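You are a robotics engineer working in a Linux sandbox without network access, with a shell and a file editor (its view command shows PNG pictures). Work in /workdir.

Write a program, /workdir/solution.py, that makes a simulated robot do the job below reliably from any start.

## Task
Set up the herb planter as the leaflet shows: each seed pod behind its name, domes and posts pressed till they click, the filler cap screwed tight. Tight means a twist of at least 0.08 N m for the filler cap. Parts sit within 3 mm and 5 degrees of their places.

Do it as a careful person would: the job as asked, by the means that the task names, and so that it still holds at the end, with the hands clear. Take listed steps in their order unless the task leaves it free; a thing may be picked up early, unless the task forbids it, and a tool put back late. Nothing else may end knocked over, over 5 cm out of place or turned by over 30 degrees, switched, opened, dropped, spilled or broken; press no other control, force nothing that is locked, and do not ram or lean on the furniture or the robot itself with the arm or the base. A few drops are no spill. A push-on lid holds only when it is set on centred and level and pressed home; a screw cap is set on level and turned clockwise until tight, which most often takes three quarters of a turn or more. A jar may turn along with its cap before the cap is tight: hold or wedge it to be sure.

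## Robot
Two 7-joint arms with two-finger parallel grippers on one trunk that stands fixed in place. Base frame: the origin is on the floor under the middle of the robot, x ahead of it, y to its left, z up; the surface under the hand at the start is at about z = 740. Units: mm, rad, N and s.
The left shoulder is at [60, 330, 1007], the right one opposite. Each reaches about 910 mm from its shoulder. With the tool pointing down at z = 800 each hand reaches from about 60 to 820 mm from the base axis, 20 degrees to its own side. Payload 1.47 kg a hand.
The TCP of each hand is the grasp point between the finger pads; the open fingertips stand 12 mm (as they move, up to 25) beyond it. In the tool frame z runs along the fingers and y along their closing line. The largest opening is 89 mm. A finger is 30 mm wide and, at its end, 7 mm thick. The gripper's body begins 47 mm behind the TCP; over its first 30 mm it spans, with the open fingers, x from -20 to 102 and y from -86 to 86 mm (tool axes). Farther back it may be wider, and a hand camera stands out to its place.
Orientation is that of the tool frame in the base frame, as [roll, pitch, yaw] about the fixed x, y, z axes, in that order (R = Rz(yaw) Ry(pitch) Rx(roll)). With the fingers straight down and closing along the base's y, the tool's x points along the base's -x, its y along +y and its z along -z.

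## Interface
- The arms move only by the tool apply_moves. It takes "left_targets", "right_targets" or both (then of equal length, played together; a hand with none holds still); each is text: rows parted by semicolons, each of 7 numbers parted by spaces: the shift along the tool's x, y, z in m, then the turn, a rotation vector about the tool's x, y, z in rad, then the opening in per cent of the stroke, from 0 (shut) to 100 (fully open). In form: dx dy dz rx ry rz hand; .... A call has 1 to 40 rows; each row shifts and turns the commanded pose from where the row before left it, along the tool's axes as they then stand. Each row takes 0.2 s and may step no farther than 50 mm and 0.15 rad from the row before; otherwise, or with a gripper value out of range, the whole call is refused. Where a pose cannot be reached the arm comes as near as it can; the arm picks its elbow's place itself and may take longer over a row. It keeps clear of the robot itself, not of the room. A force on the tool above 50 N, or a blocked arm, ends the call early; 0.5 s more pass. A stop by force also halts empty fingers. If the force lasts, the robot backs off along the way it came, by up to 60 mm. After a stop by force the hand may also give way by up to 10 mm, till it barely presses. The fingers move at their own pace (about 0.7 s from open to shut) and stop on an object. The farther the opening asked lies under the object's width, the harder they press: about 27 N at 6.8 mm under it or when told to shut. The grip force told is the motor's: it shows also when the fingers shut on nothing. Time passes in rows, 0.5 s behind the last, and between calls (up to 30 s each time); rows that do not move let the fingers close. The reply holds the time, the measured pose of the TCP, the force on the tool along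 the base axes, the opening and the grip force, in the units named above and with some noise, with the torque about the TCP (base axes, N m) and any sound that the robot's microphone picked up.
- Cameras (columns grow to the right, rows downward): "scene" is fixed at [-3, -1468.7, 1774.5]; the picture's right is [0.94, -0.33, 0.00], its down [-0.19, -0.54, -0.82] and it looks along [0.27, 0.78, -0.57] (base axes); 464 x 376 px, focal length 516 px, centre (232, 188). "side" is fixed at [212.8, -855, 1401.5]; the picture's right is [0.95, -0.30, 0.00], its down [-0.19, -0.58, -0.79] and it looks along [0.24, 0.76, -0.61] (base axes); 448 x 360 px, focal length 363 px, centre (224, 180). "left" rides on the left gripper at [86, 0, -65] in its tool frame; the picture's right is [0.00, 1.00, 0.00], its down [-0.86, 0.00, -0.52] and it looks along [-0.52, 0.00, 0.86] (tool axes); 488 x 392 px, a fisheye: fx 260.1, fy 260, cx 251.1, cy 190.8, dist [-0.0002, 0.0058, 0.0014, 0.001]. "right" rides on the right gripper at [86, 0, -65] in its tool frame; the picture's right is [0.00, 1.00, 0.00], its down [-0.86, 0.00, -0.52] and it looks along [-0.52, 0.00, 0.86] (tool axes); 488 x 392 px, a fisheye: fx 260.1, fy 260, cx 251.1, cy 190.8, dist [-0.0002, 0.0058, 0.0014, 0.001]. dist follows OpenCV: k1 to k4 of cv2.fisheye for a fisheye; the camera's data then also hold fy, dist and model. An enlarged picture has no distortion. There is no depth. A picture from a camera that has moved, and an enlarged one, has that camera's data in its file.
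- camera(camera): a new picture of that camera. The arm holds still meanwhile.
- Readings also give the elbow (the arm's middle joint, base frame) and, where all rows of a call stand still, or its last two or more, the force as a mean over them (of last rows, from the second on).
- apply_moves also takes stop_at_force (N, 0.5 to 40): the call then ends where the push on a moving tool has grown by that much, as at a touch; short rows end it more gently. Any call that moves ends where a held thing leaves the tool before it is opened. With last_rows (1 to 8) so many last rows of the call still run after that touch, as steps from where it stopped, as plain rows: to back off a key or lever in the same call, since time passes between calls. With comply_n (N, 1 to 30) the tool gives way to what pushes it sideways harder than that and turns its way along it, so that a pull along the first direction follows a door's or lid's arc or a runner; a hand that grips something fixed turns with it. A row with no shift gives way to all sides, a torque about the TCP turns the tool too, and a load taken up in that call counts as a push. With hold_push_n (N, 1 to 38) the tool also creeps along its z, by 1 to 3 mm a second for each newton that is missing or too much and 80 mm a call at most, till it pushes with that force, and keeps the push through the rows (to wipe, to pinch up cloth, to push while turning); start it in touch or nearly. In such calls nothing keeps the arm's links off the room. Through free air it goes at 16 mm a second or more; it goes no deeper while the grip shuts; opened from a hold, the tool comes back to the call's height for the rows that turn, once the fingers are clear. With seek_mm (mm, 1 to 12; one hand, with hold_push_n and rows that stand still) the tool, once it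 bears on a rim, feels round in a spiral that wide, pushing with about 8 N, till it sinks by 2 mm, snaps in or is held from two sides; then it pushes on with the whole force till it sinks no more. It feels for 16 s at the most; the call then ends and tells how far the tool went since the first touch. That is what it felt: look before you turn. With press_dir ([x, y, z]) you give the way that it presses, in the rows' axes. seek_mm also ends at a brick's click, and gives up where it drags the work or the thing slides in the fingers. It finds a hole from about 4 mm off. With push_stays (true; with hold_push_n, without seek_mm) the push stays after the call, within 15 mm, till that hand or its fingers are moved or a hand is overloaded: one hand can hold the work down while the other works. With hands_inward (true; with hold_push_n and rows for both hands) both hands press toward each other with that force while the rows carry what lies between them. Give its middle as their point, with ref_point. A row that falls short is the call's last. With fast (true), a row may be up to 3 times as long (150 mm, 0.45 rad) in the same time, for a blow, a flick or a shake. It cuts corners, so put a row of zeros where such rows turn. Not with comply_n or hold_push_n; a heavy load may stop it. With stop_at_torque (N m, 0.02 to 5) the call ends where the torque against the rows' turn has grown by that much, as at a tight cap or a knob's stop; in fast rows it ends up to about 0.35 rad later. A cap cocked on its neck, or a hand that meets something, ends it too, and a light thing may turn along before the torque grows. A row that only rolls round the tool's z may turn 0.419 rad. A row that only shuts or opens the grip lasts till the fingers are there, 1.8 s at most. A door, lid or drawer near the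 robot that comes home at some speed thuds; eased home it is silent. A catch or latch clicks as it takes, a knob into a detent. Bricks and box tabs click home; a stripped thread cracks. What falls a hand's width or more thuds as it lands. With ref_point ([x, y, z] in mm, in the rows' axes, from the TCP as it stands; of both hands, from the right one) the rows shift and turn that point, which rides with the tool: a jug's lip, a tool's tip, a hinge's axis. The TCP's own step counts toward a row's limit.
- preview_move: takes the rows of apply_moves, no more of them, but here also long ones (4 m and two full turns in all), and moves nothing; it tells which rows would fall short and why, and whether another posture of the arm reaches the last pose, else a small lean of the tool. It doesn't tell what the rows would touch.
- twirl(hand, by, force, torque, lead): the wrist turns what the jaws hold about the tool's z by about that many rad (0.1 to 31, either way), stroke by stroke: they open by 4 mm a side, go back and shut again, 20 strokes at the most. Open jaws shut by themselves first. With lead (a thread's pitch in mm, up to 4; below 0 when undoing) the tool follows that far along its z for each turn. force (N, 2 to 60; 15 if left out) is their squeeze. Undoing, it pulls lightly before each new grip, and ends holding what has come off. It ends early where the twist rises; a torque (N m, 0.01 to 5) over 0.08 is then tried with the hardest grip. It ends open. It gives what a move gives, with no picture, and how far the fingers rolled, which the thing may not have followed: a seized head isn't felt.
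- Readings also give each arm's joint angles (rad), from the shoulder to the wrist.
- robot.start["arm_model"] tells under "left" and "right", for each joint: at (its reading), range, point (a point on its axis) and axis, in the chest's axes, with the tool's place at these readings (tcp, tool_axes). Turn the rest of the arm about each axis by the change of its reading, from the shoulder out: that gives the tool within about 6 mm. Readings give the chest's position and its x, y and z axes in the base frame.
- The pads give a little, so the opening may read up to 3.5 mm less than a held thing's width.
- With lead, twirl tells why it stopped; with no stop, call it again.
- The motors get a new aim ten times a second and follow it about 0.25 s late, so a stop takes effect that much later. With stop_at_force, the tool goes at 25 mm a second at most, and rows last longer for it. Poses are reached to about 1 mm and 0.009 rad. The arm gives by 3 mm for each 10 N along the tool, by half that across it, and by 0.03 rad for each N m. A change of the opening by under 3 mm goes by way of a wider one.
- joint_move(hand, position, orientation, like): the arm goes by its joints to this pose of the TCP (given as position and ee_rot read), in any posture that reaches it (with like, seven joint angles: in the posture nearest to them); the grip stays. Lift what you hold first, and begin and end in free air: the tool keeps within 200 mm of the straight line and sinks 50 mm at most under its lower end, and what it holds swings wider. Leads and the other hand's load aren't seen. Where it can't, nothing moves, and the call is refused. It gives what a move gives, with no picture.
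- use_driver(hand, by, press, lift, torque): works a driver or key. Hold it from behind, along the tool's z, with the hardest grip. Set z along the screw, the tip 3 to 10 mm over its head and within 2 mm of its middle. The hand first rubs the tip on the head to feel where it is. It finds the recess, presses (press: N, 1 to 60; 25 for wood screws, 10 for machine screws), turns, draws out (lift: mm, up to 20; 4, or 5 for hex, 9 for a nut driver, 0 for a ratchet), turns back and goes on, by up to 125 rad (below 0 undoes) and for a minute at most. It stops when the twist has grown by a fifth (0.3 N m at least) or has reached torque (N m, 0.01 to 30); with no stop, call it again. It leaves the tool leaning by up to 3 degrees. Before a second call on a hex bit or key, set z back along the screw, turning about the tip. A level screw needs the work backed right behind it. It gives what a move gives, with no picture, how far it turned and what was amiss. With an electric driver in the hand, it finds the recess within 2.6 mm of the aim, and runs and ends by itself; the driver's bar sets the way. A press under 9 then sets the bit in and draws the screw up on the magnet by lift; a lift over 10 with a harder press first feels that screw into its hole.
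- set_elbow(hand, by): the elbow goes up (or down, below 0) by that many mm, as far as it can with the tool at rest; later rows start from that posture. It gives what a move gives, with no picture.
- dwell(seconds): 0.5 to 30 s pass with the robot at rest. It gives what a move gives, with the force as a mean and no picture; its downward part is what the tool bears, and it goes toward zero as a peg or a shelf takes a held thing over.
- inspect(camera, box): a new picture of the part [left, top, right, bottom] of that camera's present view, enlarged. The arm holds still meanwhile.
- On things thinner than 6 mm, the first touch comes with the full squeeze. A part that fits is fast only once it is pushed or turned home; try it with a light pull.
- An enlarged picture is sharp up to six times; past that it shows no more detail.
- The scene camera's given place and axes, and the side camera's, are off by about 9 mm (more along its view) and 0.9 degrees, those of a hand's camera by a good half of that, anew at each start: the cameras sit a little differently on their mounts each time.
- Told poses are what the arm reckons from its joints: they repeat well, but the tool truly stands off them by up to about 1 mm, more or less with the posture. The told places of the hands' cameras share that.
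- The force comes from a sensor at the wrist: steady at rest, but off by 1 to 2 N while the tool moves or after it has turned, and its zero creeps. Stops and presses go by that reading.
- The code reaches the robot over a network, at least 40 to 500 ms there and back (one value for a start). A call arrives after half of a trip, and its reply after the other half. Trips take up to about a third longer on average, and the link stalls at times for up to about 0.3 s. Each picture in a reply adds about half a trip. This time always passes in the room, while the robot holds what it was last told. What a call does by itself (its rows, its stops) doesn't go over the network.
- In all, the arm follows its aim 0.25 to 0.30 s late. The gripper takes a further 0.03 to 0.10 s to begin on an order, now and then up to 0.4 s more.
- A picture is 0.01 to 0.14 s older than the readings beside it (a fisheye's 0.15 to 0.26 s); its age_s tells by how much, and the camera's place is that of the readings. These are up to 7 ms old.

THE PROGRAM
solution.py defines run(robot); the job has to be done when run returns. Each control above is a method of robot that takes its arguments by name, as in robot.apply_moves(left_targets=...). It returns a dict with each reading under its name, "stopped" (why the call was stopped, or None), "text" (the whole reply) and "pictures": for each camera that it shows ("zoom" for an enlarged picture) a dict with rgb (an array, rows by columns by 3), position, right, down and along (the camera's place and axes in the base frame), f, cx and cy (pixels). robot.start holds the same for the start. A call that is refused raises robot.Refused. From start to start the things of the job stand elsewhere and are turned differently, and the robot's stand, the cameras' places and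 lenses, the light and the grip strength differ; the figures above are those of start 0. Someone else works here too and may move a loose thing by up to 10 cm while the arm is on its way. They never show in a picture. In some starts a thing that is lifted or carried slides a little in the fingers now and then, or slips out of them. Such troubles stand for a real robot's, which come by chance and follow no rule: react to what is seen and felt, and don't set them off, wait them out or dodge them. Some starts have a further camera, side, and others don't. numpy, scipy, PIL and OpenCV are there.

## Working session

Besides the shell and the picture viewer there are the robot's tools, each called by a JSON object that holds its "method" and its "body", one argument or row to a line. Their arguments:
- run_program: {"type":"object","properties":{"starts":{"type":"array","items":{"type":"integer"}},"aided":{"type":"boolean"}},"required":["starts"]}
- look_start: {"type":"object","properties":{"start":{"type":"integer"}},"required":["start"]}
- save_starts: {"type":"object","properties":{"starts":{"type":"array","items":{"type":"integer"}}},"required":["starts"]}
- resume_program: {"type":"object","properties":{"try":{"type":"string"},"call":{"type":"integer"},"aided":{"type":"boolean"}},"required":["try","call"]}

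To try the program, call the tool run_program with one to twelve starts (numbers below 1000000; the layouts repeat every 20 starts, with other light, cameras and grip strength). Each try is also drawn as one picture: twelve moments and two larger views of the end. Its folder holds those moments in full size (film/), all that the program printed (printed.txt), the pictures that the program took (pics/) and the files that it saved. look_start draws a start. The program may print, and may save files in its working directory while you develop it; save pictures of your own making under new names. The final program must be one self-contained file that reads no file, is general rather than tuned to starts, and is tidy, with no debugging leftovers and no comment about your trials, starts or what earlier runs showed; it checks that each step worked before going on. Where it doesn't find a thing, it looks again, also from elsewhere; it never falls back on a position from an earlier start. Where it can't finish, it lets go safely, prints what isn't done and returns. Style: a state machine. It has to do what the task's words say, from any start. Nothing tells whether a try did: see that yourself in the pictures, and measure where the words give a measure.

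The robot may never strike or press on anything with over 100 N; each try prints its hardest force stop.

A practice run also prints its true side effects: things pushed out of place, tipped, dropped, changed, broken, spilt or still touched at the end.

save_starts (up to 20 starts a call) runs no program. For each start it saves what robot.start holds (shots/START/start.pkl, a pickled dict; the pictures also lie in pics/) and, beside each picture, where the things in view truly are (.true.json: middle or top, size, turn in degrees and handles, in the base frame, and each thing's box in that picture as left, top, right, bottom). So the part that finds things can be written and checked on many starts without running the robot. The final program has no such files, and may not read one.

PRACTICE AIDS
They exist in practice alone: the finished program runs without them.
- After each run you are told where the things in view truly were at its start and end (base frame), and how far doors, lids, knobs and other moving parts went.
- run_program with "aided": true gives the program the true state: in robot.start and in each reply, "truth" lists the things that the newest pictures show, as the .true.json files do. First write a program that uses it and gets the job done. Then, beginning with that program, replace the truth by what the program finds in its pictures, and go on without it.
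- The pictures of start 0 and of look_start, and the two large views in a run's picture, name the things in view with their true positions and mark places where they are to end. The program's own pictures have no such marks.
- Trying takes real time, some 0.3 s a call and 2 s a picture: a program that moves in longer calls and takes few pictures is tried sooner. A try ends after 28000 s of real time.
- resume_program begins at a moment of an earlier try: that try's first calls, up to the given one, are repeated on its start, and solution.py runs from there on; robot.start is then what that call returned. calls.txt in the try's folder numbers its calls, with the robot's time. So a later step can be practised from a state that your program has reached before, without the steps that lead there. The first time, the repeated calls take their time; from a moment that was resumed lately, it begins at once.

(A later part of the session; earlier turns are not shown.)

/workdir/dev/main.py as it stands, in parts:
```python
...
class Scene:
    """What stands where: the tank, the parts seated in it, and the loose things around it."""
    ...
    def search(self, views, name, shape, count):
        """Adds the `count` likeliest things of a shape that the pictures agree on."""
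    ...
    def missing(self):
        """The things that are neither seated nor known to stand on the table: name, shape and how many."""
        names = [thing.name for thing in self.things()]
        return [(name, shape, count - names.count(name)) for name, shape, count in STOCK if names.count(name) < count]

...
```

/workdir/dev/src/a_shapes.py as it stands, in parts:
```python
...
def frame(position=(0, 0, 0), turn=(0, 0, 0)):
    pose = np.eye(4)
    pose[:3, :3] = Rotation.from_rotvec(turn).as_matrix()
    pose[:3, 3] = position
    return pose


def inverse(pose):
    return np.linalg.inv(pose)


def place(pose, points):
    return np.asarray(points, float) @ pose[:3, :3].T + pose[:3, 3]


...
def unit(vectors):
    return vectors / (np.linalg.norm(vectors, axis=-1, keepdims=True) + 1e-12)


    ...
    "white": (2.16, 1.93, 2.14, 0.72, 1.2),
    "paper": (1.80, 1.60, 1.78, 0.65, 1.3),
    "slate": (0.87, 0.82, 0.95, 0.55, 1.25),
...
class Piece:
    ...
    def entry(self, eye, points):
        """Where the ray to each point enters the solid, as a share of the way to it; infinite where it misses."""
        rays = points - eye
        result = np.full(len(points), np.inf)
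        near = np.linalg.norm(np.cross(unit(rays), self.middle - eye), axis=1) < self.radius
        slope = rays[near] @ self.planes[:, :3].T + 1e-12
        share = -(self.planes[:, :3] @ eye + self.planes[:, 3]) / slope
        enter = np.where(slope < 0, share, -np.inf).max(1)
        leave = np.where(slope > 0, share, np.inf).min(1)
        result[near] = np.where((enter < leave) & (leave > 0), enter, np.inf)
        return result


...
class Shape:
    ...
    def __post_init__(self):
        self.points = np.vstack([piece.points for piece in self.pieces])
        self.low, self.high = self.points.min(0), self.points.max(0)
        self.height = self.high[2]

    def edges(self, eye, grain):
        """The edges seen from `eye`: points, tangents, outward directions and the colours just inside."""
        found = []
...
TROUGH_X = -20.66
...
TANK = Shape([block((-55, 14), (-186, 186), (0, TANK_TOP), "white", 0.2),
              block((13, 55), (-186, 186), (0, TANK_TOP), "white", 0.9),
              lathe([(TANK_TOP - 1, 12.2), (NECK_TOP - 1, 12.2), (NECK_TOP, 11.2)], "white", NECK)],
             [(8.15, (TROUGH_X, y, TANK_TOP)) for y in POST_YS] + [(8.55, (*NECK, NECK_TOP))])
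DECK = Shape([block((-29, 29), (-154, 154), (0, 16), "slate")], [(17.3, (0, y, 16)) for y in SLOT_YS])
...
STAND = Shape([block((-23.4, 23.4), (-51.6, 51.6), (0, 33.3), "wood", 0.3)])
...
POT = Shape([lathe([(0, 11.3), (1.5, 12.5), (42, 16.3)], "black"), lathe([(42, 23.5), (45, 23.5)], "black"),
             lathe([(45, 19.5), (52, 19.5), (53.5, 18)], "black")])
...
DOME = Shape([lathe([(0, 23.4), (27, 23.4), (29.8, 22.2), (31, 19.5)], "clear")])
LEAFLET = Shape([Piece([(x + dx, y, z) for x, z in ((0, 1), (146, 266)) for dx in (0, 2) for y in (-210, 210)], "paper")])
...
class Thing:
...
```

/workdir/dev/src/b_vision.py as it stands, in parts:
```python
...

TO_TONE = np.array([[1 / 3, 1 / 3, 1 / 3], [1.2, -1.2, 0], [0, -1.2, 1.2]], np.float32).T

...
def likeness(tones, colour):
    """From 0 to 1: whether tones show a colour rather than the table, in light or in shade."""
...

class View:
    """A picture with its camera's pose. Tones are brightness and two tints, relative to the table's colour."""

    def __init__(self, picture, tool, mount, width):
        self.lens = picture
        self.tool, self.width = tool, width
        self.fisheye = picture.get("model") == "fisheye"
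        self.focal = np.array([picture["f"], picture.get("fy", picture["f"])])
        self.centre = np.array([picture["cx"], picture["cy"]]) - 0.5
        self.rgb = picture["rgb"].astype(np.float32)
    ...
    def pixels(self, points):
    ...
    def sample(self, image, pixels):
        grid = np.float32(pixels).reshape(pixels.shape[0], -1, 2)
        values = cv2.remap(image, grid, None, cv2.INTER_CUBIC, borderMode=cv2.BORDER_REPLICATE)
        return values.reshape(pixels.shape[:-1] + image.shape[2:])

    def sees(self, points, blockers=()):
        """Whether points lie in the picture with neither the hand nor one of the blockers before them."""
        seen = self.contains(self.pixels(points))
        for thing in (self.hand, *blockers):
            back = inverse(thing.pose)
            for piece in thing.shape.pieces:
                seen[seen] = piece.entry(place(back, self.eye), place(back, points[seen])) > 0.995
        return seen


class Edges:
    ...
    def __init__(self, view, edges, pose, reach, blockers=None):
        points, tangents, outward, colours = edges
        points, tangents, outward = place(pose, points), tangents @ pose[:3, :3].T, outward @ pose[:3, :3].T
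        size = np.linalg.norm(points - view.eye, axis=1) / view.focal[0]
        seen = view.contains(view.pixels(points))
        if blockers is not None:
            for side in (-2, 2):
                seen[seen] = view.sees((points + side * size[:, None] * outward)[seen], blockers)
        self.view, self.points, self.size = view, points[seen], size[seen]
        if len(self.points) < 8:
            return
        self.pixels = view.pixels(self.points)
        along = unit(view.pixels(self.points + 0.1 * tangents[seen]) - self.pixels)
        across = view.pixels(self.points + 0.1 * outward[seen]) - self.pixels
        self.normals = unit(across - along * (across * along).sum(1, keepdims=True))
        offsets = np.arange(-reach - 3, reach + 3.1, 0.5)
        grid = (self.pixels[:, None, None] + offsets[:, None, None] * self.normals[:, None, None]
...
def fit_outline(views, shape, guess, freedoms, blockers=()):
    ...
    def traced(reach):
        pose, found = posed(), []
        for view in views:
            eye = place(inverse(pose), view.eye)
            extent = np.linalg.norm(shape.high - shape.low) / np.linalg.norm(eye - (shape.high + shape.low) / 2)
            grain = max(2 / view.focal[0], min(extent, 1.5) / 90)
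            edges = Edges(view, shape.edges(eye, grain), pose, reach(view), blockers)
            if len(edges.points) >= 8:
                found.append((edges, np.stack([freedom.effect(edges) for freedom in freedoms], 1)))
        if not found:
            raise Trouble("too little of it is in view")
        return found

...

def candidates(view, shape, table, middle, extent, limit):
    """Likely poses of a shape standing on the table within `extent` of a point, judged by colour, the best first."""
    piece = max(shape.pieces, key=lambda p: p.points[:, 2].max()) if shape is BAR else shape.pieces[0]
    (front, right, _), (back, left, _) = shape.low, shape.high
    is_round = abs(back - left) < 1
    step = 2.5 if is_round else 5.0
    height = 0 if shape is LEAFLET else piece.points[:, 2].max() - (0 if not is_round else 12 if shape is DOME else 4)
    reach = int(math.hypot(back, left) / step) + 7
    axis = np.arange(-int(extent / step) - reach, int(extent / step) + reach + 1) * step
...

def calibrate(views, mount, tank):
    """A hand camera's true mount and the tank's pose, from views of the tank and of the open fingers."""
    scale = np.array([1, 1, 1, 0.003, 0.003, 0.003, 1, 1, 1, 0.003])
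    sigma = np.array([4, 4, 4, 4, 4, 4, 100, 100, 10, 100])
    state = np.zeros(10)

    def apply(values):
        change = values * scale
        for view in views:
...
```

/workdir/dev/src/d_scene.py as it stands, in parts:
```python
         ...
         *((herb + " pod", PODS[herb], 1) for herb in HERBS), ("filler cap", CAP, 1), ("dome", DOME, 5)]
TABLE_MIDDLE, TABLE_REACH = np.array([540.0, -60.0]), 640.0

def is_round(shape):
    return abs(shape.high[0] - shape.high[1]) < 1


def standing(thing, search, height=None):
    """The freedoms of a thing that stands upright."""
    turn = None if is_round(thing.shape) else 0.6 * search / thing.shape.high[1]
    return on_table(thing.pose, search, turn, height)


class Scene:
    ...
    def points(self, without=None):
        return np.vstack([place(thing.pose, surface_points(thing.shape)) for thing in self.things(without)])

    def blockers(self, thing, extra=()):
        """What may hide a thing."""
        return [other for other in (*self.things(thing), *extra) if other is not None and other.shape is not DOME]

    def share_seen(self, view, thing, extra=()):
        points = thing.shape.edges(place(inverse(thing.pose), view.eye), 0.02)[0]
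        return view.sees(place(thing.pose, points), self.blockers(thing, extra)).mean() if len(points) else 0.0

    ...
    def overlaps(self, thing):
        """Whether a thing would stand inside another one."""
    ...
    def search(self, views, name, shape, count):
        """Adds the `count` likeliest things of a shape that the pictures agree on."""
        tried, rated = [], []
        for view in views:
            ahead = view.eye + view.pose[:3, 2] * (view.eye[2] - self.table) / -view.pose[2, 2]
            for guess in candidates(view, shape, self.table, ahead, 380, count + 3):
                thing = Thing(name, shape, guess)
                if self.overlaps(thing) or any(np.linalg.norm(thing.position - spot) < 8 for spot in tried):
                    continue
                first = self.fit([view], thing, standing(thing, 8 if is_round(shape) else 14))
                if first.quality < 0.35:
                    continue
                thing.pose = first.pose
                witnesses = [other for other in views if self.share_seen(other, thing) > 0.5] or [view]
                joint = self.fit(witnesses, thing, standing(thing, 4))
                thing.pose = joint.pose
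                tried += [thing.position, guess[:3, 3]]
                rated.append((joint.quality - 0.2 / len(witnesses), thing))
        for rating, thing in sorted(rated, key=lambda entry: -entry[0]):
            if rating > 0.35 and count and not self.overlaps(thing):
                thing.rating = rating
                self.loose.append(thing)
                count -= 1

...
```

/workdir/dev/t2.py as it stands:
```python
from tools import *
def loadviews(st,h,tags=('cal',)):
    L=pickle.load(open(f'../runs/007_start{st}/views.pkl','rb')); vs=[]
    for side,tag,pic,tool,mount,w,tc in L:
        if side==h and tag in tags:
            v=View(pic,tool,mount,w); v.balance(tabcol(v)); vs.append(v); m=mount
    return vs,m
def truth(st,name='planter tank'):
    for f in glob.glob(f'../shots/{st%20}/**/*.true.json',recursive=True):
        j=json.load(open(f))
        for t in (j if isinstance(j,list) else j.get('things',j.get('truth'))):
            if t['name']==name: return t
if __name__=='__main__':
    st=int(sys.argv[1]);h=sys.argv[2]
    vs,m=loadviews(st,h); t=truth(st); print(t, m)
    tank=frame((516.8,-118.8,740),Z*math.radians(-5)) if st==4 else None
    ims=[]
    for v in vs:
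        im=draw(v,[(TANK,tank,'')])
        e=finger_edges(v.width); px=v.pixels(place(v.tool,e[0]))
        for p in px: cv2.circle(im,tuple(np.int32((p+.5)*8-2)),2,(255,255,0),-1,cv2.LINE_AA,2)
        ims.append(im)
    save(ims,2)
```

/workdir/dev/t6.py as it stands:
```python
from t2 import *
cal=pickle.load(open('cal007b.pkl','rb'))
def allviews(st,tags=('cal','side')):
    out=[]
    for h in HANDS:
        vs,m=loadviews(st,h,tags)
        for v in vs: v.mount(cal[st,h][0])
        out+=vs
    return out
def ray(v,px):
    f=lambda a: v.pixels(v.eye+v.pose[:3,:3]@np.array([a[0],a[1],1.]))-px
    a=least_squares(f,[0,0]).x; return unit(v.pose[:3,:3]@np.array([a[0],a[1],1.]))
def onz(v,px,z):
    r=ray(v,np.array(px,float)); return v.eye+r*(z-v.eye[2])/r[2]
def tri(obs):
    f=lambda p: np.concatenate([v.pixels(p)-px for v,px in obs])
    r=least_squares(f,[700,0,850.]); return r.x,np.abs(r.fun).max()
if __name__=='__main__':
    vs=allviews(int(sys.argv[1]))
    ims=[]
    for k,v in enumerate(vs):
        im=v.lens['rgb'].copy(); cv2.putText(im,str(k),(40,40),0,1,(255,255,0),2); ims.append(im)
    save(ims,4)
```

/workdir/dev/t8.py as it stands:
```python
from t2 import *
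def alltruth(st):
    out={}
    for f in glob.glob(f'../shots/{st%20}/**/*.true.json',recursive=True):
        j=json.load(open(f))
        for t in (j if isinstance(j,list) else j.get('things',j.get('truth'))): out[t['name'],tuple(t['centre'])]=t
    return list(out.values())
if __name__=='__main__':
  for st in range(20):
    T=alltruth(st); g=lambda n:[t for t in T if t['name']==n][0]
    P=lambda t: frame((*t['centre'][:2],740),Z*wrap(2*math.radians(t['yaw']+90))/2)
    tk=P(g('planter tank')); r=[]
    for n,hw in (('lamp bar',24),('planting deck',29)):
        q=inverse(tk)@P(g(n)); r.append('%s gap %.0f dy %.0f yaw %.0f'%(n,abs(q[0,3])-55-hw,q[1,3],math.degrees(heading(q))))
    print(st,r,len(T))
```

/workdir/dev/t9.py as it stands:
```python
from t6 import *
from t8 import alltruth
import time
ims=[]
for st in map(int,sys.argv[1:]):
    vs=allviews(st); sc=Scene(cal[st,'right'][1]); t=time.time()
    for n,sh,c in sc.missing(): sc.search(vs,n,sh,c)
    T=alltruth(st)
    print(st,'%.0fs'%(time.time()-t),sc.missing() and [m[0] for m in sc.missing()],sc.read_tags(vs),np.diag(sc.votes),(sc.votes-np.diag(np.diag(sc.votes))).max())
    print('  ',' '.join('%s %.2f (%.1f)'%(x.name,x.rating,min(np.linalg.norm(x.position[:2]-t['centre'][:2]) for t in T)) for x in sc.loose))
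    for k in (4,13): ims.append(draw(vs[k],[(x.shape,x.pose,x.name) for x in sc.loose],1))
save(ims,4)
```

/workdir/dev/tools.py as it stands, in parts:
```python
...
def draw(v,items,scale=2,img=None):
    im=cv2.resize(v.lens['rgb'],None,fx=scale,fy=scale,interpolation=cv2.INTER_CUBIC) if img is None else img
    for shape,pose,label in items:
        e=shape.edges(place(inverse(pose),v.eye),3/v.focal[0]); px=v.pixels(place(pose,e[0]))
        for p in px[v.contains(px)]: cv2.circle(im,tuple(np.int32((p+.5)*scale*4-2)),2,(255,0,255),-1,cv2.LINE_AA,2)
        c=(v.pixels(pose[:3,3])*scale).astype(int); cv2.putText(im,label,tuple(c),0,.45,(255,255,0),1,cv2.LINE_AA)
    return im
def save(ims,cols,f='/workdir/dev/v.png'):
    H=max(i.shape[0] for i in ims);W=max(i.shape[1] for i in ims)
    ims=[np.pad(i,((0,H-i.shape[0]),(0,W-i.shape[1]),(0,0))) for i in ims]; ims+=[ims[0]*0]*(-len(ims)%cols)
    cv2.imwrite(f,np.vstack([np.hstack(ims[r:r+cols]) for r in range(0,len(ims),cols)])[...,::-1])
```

```bash
cd /workdir/dev; python - <<'EOF'
p='src/a_shapes.py'; s=open(p).read()
s=s.replace('''        near = np.linalg.norm(np.cross(unit(rays), self.middle - eye), axis=1) < self.radius
''','''        toward = self.middle - eye
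        near = toward @ toward - (rays @ toward) ** 2 / (rays * rays).sum(1) < self.radius ** 2
        if not near.any():
            return result
''')
s=s.replace('''        self.height = self.high[2]
''','''        self.height = self.high[2]
        self.middle, self.radius = (self.low + self.high) / 2, np.linalg.norm(self.high - self.low) / 2
        self.round = abs(self.high[0] - self.high[1]) < 1
''')
open(p,'w').write(s)
p='src/b_vision.py'; s=open(p).read()
s=s.replace('''        for thing in (self.hand, *blockers):
            back = inverse(thing.pose)
''','''        things = (self.hand, *blockers)
        towards = np.array([place(thing.pose, thing.shape.middle) for thing in things]) - self.eye
        nearest = (towards ** 2).sum(1) - ((unit(points - self.eye) @ towards.T) ** 2).max(0, initial=0)
        for thing in (thing for thing, gap in zip(things, nearest) if gap < thing.shape.radius ** 2):
            back = inverse(thing.pose)
''')
s=s.replace('''            for side in (-2, 2):
                seen[seen] = view.sees((points + side * size[:, None] * outward)[seen], blockers)
''','''            beside = [points + side * size[:, None] * outward for side in (-2, 2)]
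            seen &= view.sees(np.vstack(beside), blockers).reshape(2, -1).all(0)
''')
s=s.replace('''            extent = np.linalg.norm(shape.high - shape.low) / np.linalg.norm(eye - (shape.high + shape.low) / 2)
''','''            extent = 2 * shape.radius / np.linalg.norm(eye - shape.middle)
''')
i=s.index('def candidates('); j=s.index('def calibrate(')
s=s[:i]+'''def candidates(views, shape, table, blockers, limit):
    """Likely poses of a shape standing on the table, judged by its colour in a plan view, the best first."""
    piece = shape.pieces[0]
    back, left = shape.high[:2]
    step = 2.5 if shape.round else 5.0
    height = 0 if shape is LEAFLET else piece.points[:, 2].max() - (12 if shape is DOME else 4 if shape.round else 0)
    grid = np.stack(np.meshgrid(np.arange(*WORK_XS, step), np.arange(*WORK_YS, step), [table + height],
                                indexing="ij"), -1)[:, :, 0]
    coarse = grid[2::4, 2::4]
    shown, weights = np.zeros((2, *grid.shape[:2]), np.float32)
    for view in views:
        weight = view.sees(coarse.reshape(-1, 3), blockers).reshape(coarse.shape[:2])
        weight = np.float32(weight * (300 / np.linalg.norm(coarse - view.eye, axis=-1)) ** 4)
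        weight = cv2.resize(weight, grid.shape[1::-1], interpolation=cv2.INTER_NEAREST)
        shown += weight * view.sample(likeness(cv2.GaussianBlur(view.tones, (0, 0), 1.0), piece.colour), view.pixels(grid))
        weights += weight
    shown, seen = shown / (weights + 1e-6), np.float32(weights > 0)
    reach = int(math.hypot(back, left) / step) + 7
    u, v = np.meshgrid(*[np.arange(-reach, reach + 1) * step] * 2, indexing="ij")
    yaws = [0.0] if shape.round else np.radians(np.arange(-180 if shape in (TANK, LEAFLET) else 0, 180, 5))
    scores = []
    for yaw in yaws:
        x, y = u * math.cos(yaw) + v * math.sin(yaw), v * math.cos(yaw) - u * math.sin(yaw)
        if shape.round:
            outside = np.hypot(x, y) - (back if shape is not POT else 21)
        elif shape is LEAFLET:
            outside = np.maximum.reduce([-x, np.abs(y) - left, np.where(x > 70, np.inf, -np.inf)])
        else:
            outside = np.maximum(np.abs(x) - back, np.abs(y) - left)
        body, around = outside < -1, (outside > 3) & (outside < (12 if shape.round else 22))
        if shape is TANK:
            body &= (np.abs(x - TROUGH_X) > 32) | (np.abs(y) > 157)
        if shape is DECK:
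            holes = np.hypot(x, (y + 30) % 60 - 30) < 15
            body, around = body & ~holes, around | (body & holes)
        cover, rim, body_seen, rim_seen = (cv2.filter2D(image, -1, np.float32(mask) / mask.sum())
                                           for image in (shown, seen) for mask in (body, around))
        scores.append(cover / np.maximum(body_seen, 0.75) - 0.8 * rim / np.maximum(rim_seen, 0.5))
    scores = np.array(scores)
    best, poses = scores.max(0), []
    while len(poses) < limit and best.max() > 0.2:
        i, j = np.unravel_index(best.argmax(), best.shape)
        poses.append(frame((*grid[i, j, :2], table), Z * yaws[scores[:, i, j].argmax()]))
        best[np.linalg.norm(grid - grid[i, j], axis=-1) < (1.3 * back if shape.round else 50)] = 0
    return poses


'''+s[j:]
s=s.replace('''TO_TONE =''','''WORK_XS, WORK_YS = (150.0, 960.0), (-720.0, 640.0)
TO_TONE =''',1)
open(p,'w').write(s)
p='src/d_scene.py'; s=open(p).read()
i=s.index('TABLE_MIDDLE'); j=s.index('def standing')
s=s[:i]+'\n\n'+s[j:]
s=s.replace('is_round(thing.shape)','thing.shape.round')
i=s.index('        tried, rated = [], []'); j=s.index('        for rating, thing in sorted')
s=s[:i]+'''        rated = []
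        for guess in candidates(views, shape, self.table, self.blockers(None), count + 3):
            thing = Thing(name, shape, guess)
            witnesses = sorted((view for view in views if self.share_seen(view, thing) > 0.4),
                               key=lambda view: np.linalg.norm(view.eye - thing.position))[:4]
            if witnesses and not self.overlaps(thing):
                fit = self.fit(witnesses, thing, standing(thing, 8 if shape.round else 30 if shape is LEAFLET else 14))
                thing.pose = fit.pose
                rated.append((fit.quality - 0.2 / len(witnesses), thing))
                if DEBUG: print(name, thing.position, fit.quality, len(witnesses))
'''+s[j:]
s=s.replace('STOCK =','DEBUG = False\nSTOCK =')
open(p,'w').write(s)
EOF
timeout 570 python t9.py 0 4 5 9 14 18
```

```text
0 13s [] ['basil', 'sage', 'thyme', 'mint', 'chives'] [1.22 1.59 1.96 1.53 1.97] 0.03434714814648032
   deck 0.83 (0.8) lamp bar 0.57 (0.8) leaflet 0.42 (140.1) stand 0.70 (87.2) net pot 0.93 (1.8) net pot 0.91 (1.2) net pot 0.91 (1.1) net pot 0.91 (1.1) net pot 0.69 (1.0) basil pod 0.70 (0.6) sage pod 0.73 (0.4) thyme pod 0.73 (0.4) mint pod 0.74 (0.3) chives pod 0.78 (0.3) filler cap 0.87 (77.0) dome 0.78 (1.0) dome 0.72 (0.8) dome 0.69 (90.5) dome 0.65 (109.8) dome 0.56 (0.5)
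4 12s [] ['basil', 'sage', 'thyme', 'mint', 'chives'] [0.94 2.07 1.9  1.47 1.76] 0.15724390372633934
   deck 0.85 (1.1) lamp bar 0.49 (1.7) leaflet 0.38 (70.4) stand 0.74 (80.6) net pot 0.95 (1.3) net pot 0.93 (1.0) net pot 0.91 (1.4) net pot 0.80 (1.0) net pot 0.79 (2.0) basil pod 0.63 (0.7) sage pod 0.67 (1.3) thyme pod 0.62 (0.3) mint pod 0.63 (0.2) chives pod 0.61 (1.4) filler cap 0.76 (124.9) dome 0.56 (1.1) dome 0.55 (2.2) dome 0.54 (86.8) dome 0.49 (55.3) dome 0.43 (0.3)
5 13s [] ['basil', 'sage', 'thyme', 'mint', 'chives'] [1.3  3.37 3.45 2.49 3.69] 0.21883735992014408
   deck 0.86 (0.4) lamp bar 0.54 (1.6) leaflet 0.43 (128.3) stand 0.68 (105.3) net pot 0.92 (0.2) net pot 0.85 (0.3) net pot 0.82 (0.4) net pot 0.82 (0.3) net pot 0.60 (0.5) basil pod 0.70 (1.5) sage pod 0.74 (1.7) thyme pod 0.66 (1.6) mint pod 0.78 (1.9) chives pod 0.78 (0.9) filler cap 0.85 (72.5) dome 0.67 (99.0) dome 0.64 (1.8) dome 0.60 (1.4) dome 0.58 (90.7) dome 0.52 (1.5)
9 10s ['stand'] ['basil', 'sage', 'thyme', 'mint', 'chives'] [1.14 1.51 1.87 1.3  1.55] 0.004019500338472426
   deck 0.89 (0.2) lamp bar 0.58 (0.3) leaflet 0.79 (101.3) net pot 0.91 (0.9) net pot 0.89 (0.3) net pot 0.87 (0.9) net pot 0.86 (0.2) net pot 0.74 (0.4) basil pod 0.75 (0.6) sage pod 0.75 (0.3) thyme pod 0.70 (0.6) mint pod 0.68 (0.4) chives pod 0.77 (0.8) filler cap 0.85 (122.4) dome 0.72 (0.4) dome 0.64 (86.5) dome 0.63 (104.7) dome 0.51 (0.9) dome 0.49 (0.7)
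14 11s ['leaflet'] ['basil', 'sage', 'thyme', 'mint', 'chives'] [2.08 4.32 4.1  3.32 4.39] 0.20064868964254856
   deck 0.76 (0.7) lamp bar 0.51 (0.4) stand 0.84 (140.1) net pot 0.94 (0.5) net pot 0.94 (0.3) net pot 0.94 (0.8) net pot 0.86 (0.2) net pot 0.86 (0.6) basil pod 0.74 (1.3) sage pod 0.73 (0.7) thyme pod 0.71 (1.2) mint pod 0.63 (1.4) chives pod 0.81 (0.7) filler cap 0.92 (109.5) dome 0.64 (92.5) dome 0.63 (2.3) dome 0.63 (0.9) dome 0.53 (104.8) dome 0.52 (1.3)
18 12s ['leaflet'] ['basil', 'sage', 'thyme', 'mint', 'chives'] [1.14 2.95 3.2  2.21 3.33] 0.35963297449052334
   deck 0.82 (0.9) lamp bar 0.56 (0.2) stand 0.75 (113.7) net pot 0.91 (0.8) net pot 0.85 (0.6) net pot 0.84 (0.2) net pot 0.72 (1.1) net pot 0.68 (0.5) basil pod 0.69 (0.3) sage pod 0.70 (0.2) thyme pod 0.60 (1.0) mint pod 0.74 (0.1) chives pod 0.71 (0.3) filler cap 0.84 (67.3) dome 0.71 (60.9) dome 0.59 (1.3) dome 0.53 (2.1) dome 0.50 (3.7) dome 0.45 (91.2)
```

View /workdir/dev/v.png

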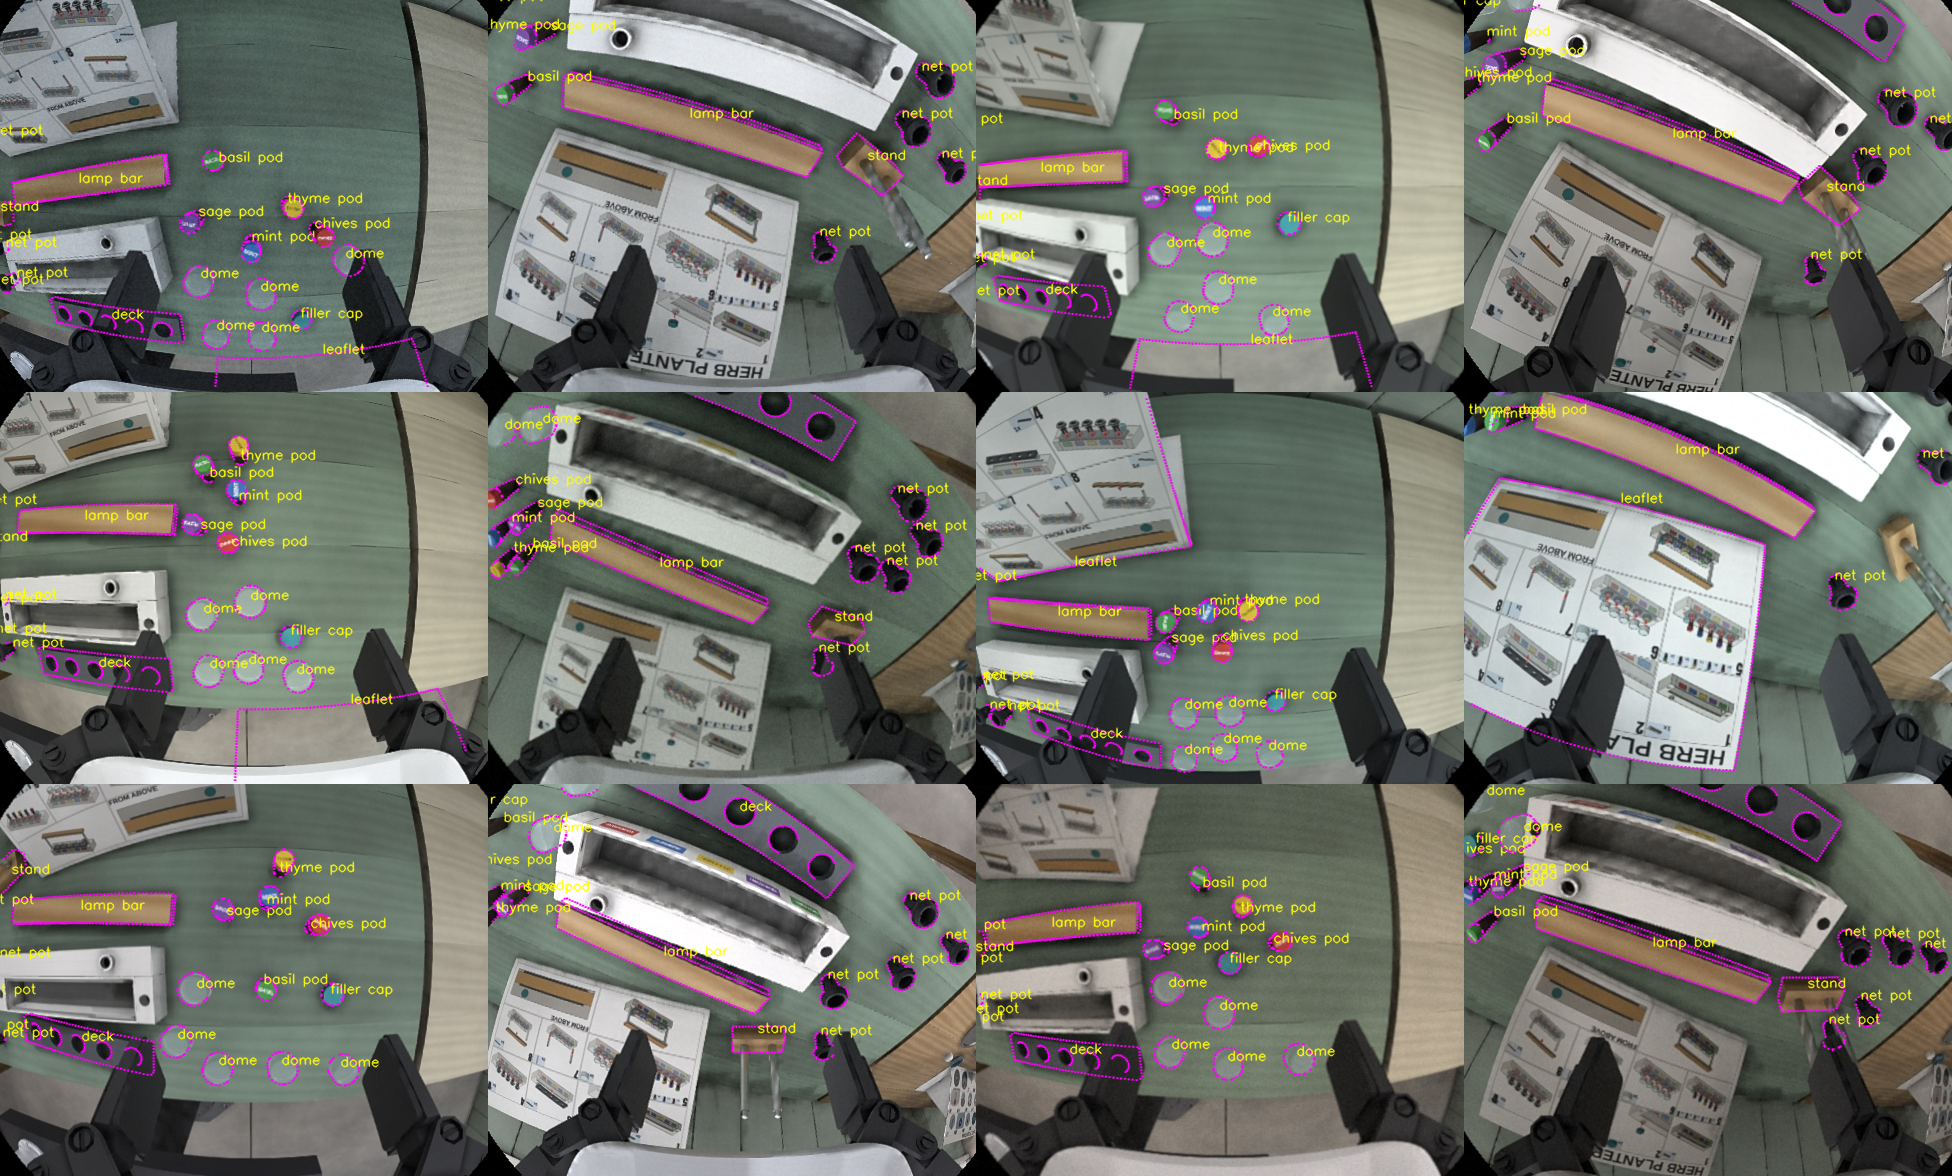

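```bash
cd /workdir/dev; python - <<'EOF'
p='src/b_vision.py'; s=open(p).read()
s=s.replace('''    shown, weights = np.zeros((2, *grid.shape[:2]), np.float32)
''','''    evidence = np.zeros((*grid.shape[:2], 3), np.float32)
''')
s=s.replace('''        shown += weight * view.sample(likeness(cv2.GaussianBlur(view.tones, (0, 0), 1.0), piece.colour), view.pixels(grid))
        weights += weight
    shown, seen = shown / (weights + 1e-6), np.float32(weights > 0)
''','''        tones = cv2.GaussianBlur(view.tones, (0, 0), 1.0)
        layers = np.dstack([likeness(tones, piece.colour), is_bare(tones), np.ones(tones.shape[:2])])
        evidence += weight[..., None] * view.sample(np.float32(layers), view.pixels(grid))
    shown, bare, seen = (evidence[..., layer] / (evidence[..., 2] + 1e-6) for layer in range(3))
    bare_around, seen_around = (cv2.blur(image, (int(170 / step),) * 2) for image in (bare, seen))
''')
s=s.replace('''    yaws = [0.0] if shape.round else np.radians(np.arange(-180 if shape in (TANK, LEAFLET) else 0, 180, 5))
''','''    yaws = [0.0] if shape.round else np.radians(np.arange(*{TANK: (-180, 180), LEAFLET: (-60, 61)}.get(shape, (0, 180)), 5))
''')
s=s.replace('''    best, poses = scores.max(0), []
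''','''    best, poses = scores.max(0) * (bare_around > 0.15 * seen_around), []
''')
s=s.replace('''class View:
''','''def is_bare(tones):
    """Whether tones show the table."""
    return (np.linalg.norm(tones[..., 1:], axis=-1) < 0.07 * tones[..., 0]) & (np.abs(tones[..., 0] - 1.05) < 0.45)


class View:
''')
open(p,'w').write(s)
p='src/a_shapes.py'; s=open(p).read()
s=s.replace('"paper": (1.80, 1.60, 1.78, 0.65, 1.3)','"paper": (1.80, 1.60, 1.78, 0.55, 1.3)')
open(p,'w').write(s)
EOF
cat > t10.py <<'EOF'
from t6 import *
ims=[]
for st in map(int,sys.argv[1:]):
    vs=allviews(st); sc=Scene(cal[st,'right'][1]); main.DEBUG=True
    print(st)
    for n,sh,c in sc.missing()[:4]: main.DEBUG=sh in(LEAFLET,STAND); sc.search(vs,n,sh,c)
    for k in (6,13): ims.append(draw(vs[k],[(x.shape,x.pose,x.name) for x in sc.loose],1))
save(ims,4)
EOF
timeout 570 python t10.py 0 4 5 9 14 18
```

```text
0
leaflet [696.17 -37.31 740.  ] 0.7601713062098501 4
leaflet [692.02  -1.02 740.  ] 0.4248325137006011 4
leaflet [696.16 -37.32 740.  ] 0.7623126338329764 4
leaflet [687.14  68.98 740.  ] 0.5394265632873754 4
stand [555.2  226.98 740.  ] 0.7516062761194446 4
4
leaflet [767.68 -24.08 740.  ] 0.39602295015144234 4
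leaflet [759.09 -58.24 740.  ] 0.5274261603375527 4
leaflet [785.31  46.12 740.  ] 0.4609579681204295 4
leaflet [780.8  -91.08 740.  ] 0.21561567834445405 4
stand [618.56 153.42 740.  ] 0.7865009964464402 4
5
leaflet [824.55 -34.11 740.  ] 0.8197802197802198 4
leaflet [818.47  73.56 740.  ] 0.5201151792705059 4
leaflet [825.22 -34.77 740.  ] 0.800453514739229 4
leaflet [819.32  77.78 740.  ] 0.4603461615764789 4
stand [703.68 264.1  740.  ] 0.7309803501391282 4
9
leaflet [ 635.4  -124.63  740.  ] 0.8388429752066116 4
leaflet [622.59 -19.84 740.  ] 0.5611154476807109 4
leaflet [ 635.56 -124.75  740.  ] 0.8729508196721312 4
leaflet [753.66 158.59 740.  ] 0.2583829843346582 4
14
leaflet [824.42 -94.84 740.  ] 0.9511111111111111 4
leaflet [812.21  -6.31 740.  ] 0.4927066333780939 4
leaflet [811.77  -5.55 740.  ] 0.4869351505954608 4
leaflet [824.74 -94.84 740.  ] 0.9098712446351931 4
stand [822.46 229.34 740.  ] 0.8922174478832045 4
18
leaflet [800.69  57.05 740.  ] 0.46240354513193105 4
leaflet [789.24  -5.73 740.  ] 0.803341340417224 4
leaflet [808.43 101.03 740.  ] 0.5823664231222332 4
leaflet [776.33 -74.35 740.  ] 0.49500999876431057 4
stand [654.09 226.23 740.  ] 0.8043811135947656 4
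```

```bash
cd /workdir/dev; cat > t11.py <<'EOF'
from t6 import *
import cv2
vs=allviews(9); sc=Scene(cal[9,'right'][1])
for n,sh,c in sc.missing()[:3]: sc.search(vs,n,sh,c)
cs=candidates(vs,STAND,740,sc.blockers(None),6); print([c[:2,3] for c in cs])
ims=[]
for k in (9,11,12):
    v=vs[k]; L=likeness(cv2.GaussianBlur(v.tones,(0,0),1.),'wood'); ims+=[v.lens['rgb'],np.uint8(np.dstack([L*255,is_bare(v.tones)*255,L*0]))]
    print(v.sample(v.tones,v.pixels(np.array([[[498.,287,773]]])))@np.linalg.inv(TO_TONE))
save(ims,2)
EOF
python t11.py
```

```text
[array([ 540., -205.]), array([545.,  50.]), array([540., -75.]), array([ 540., -155.]), array([500., 280.]), array([545., -20.])]
[[[1.47 1.02 0.8 ]]]
[[[1.59 1.06 0.81]]]
[[[1.61 1.12 0.92]]]
```

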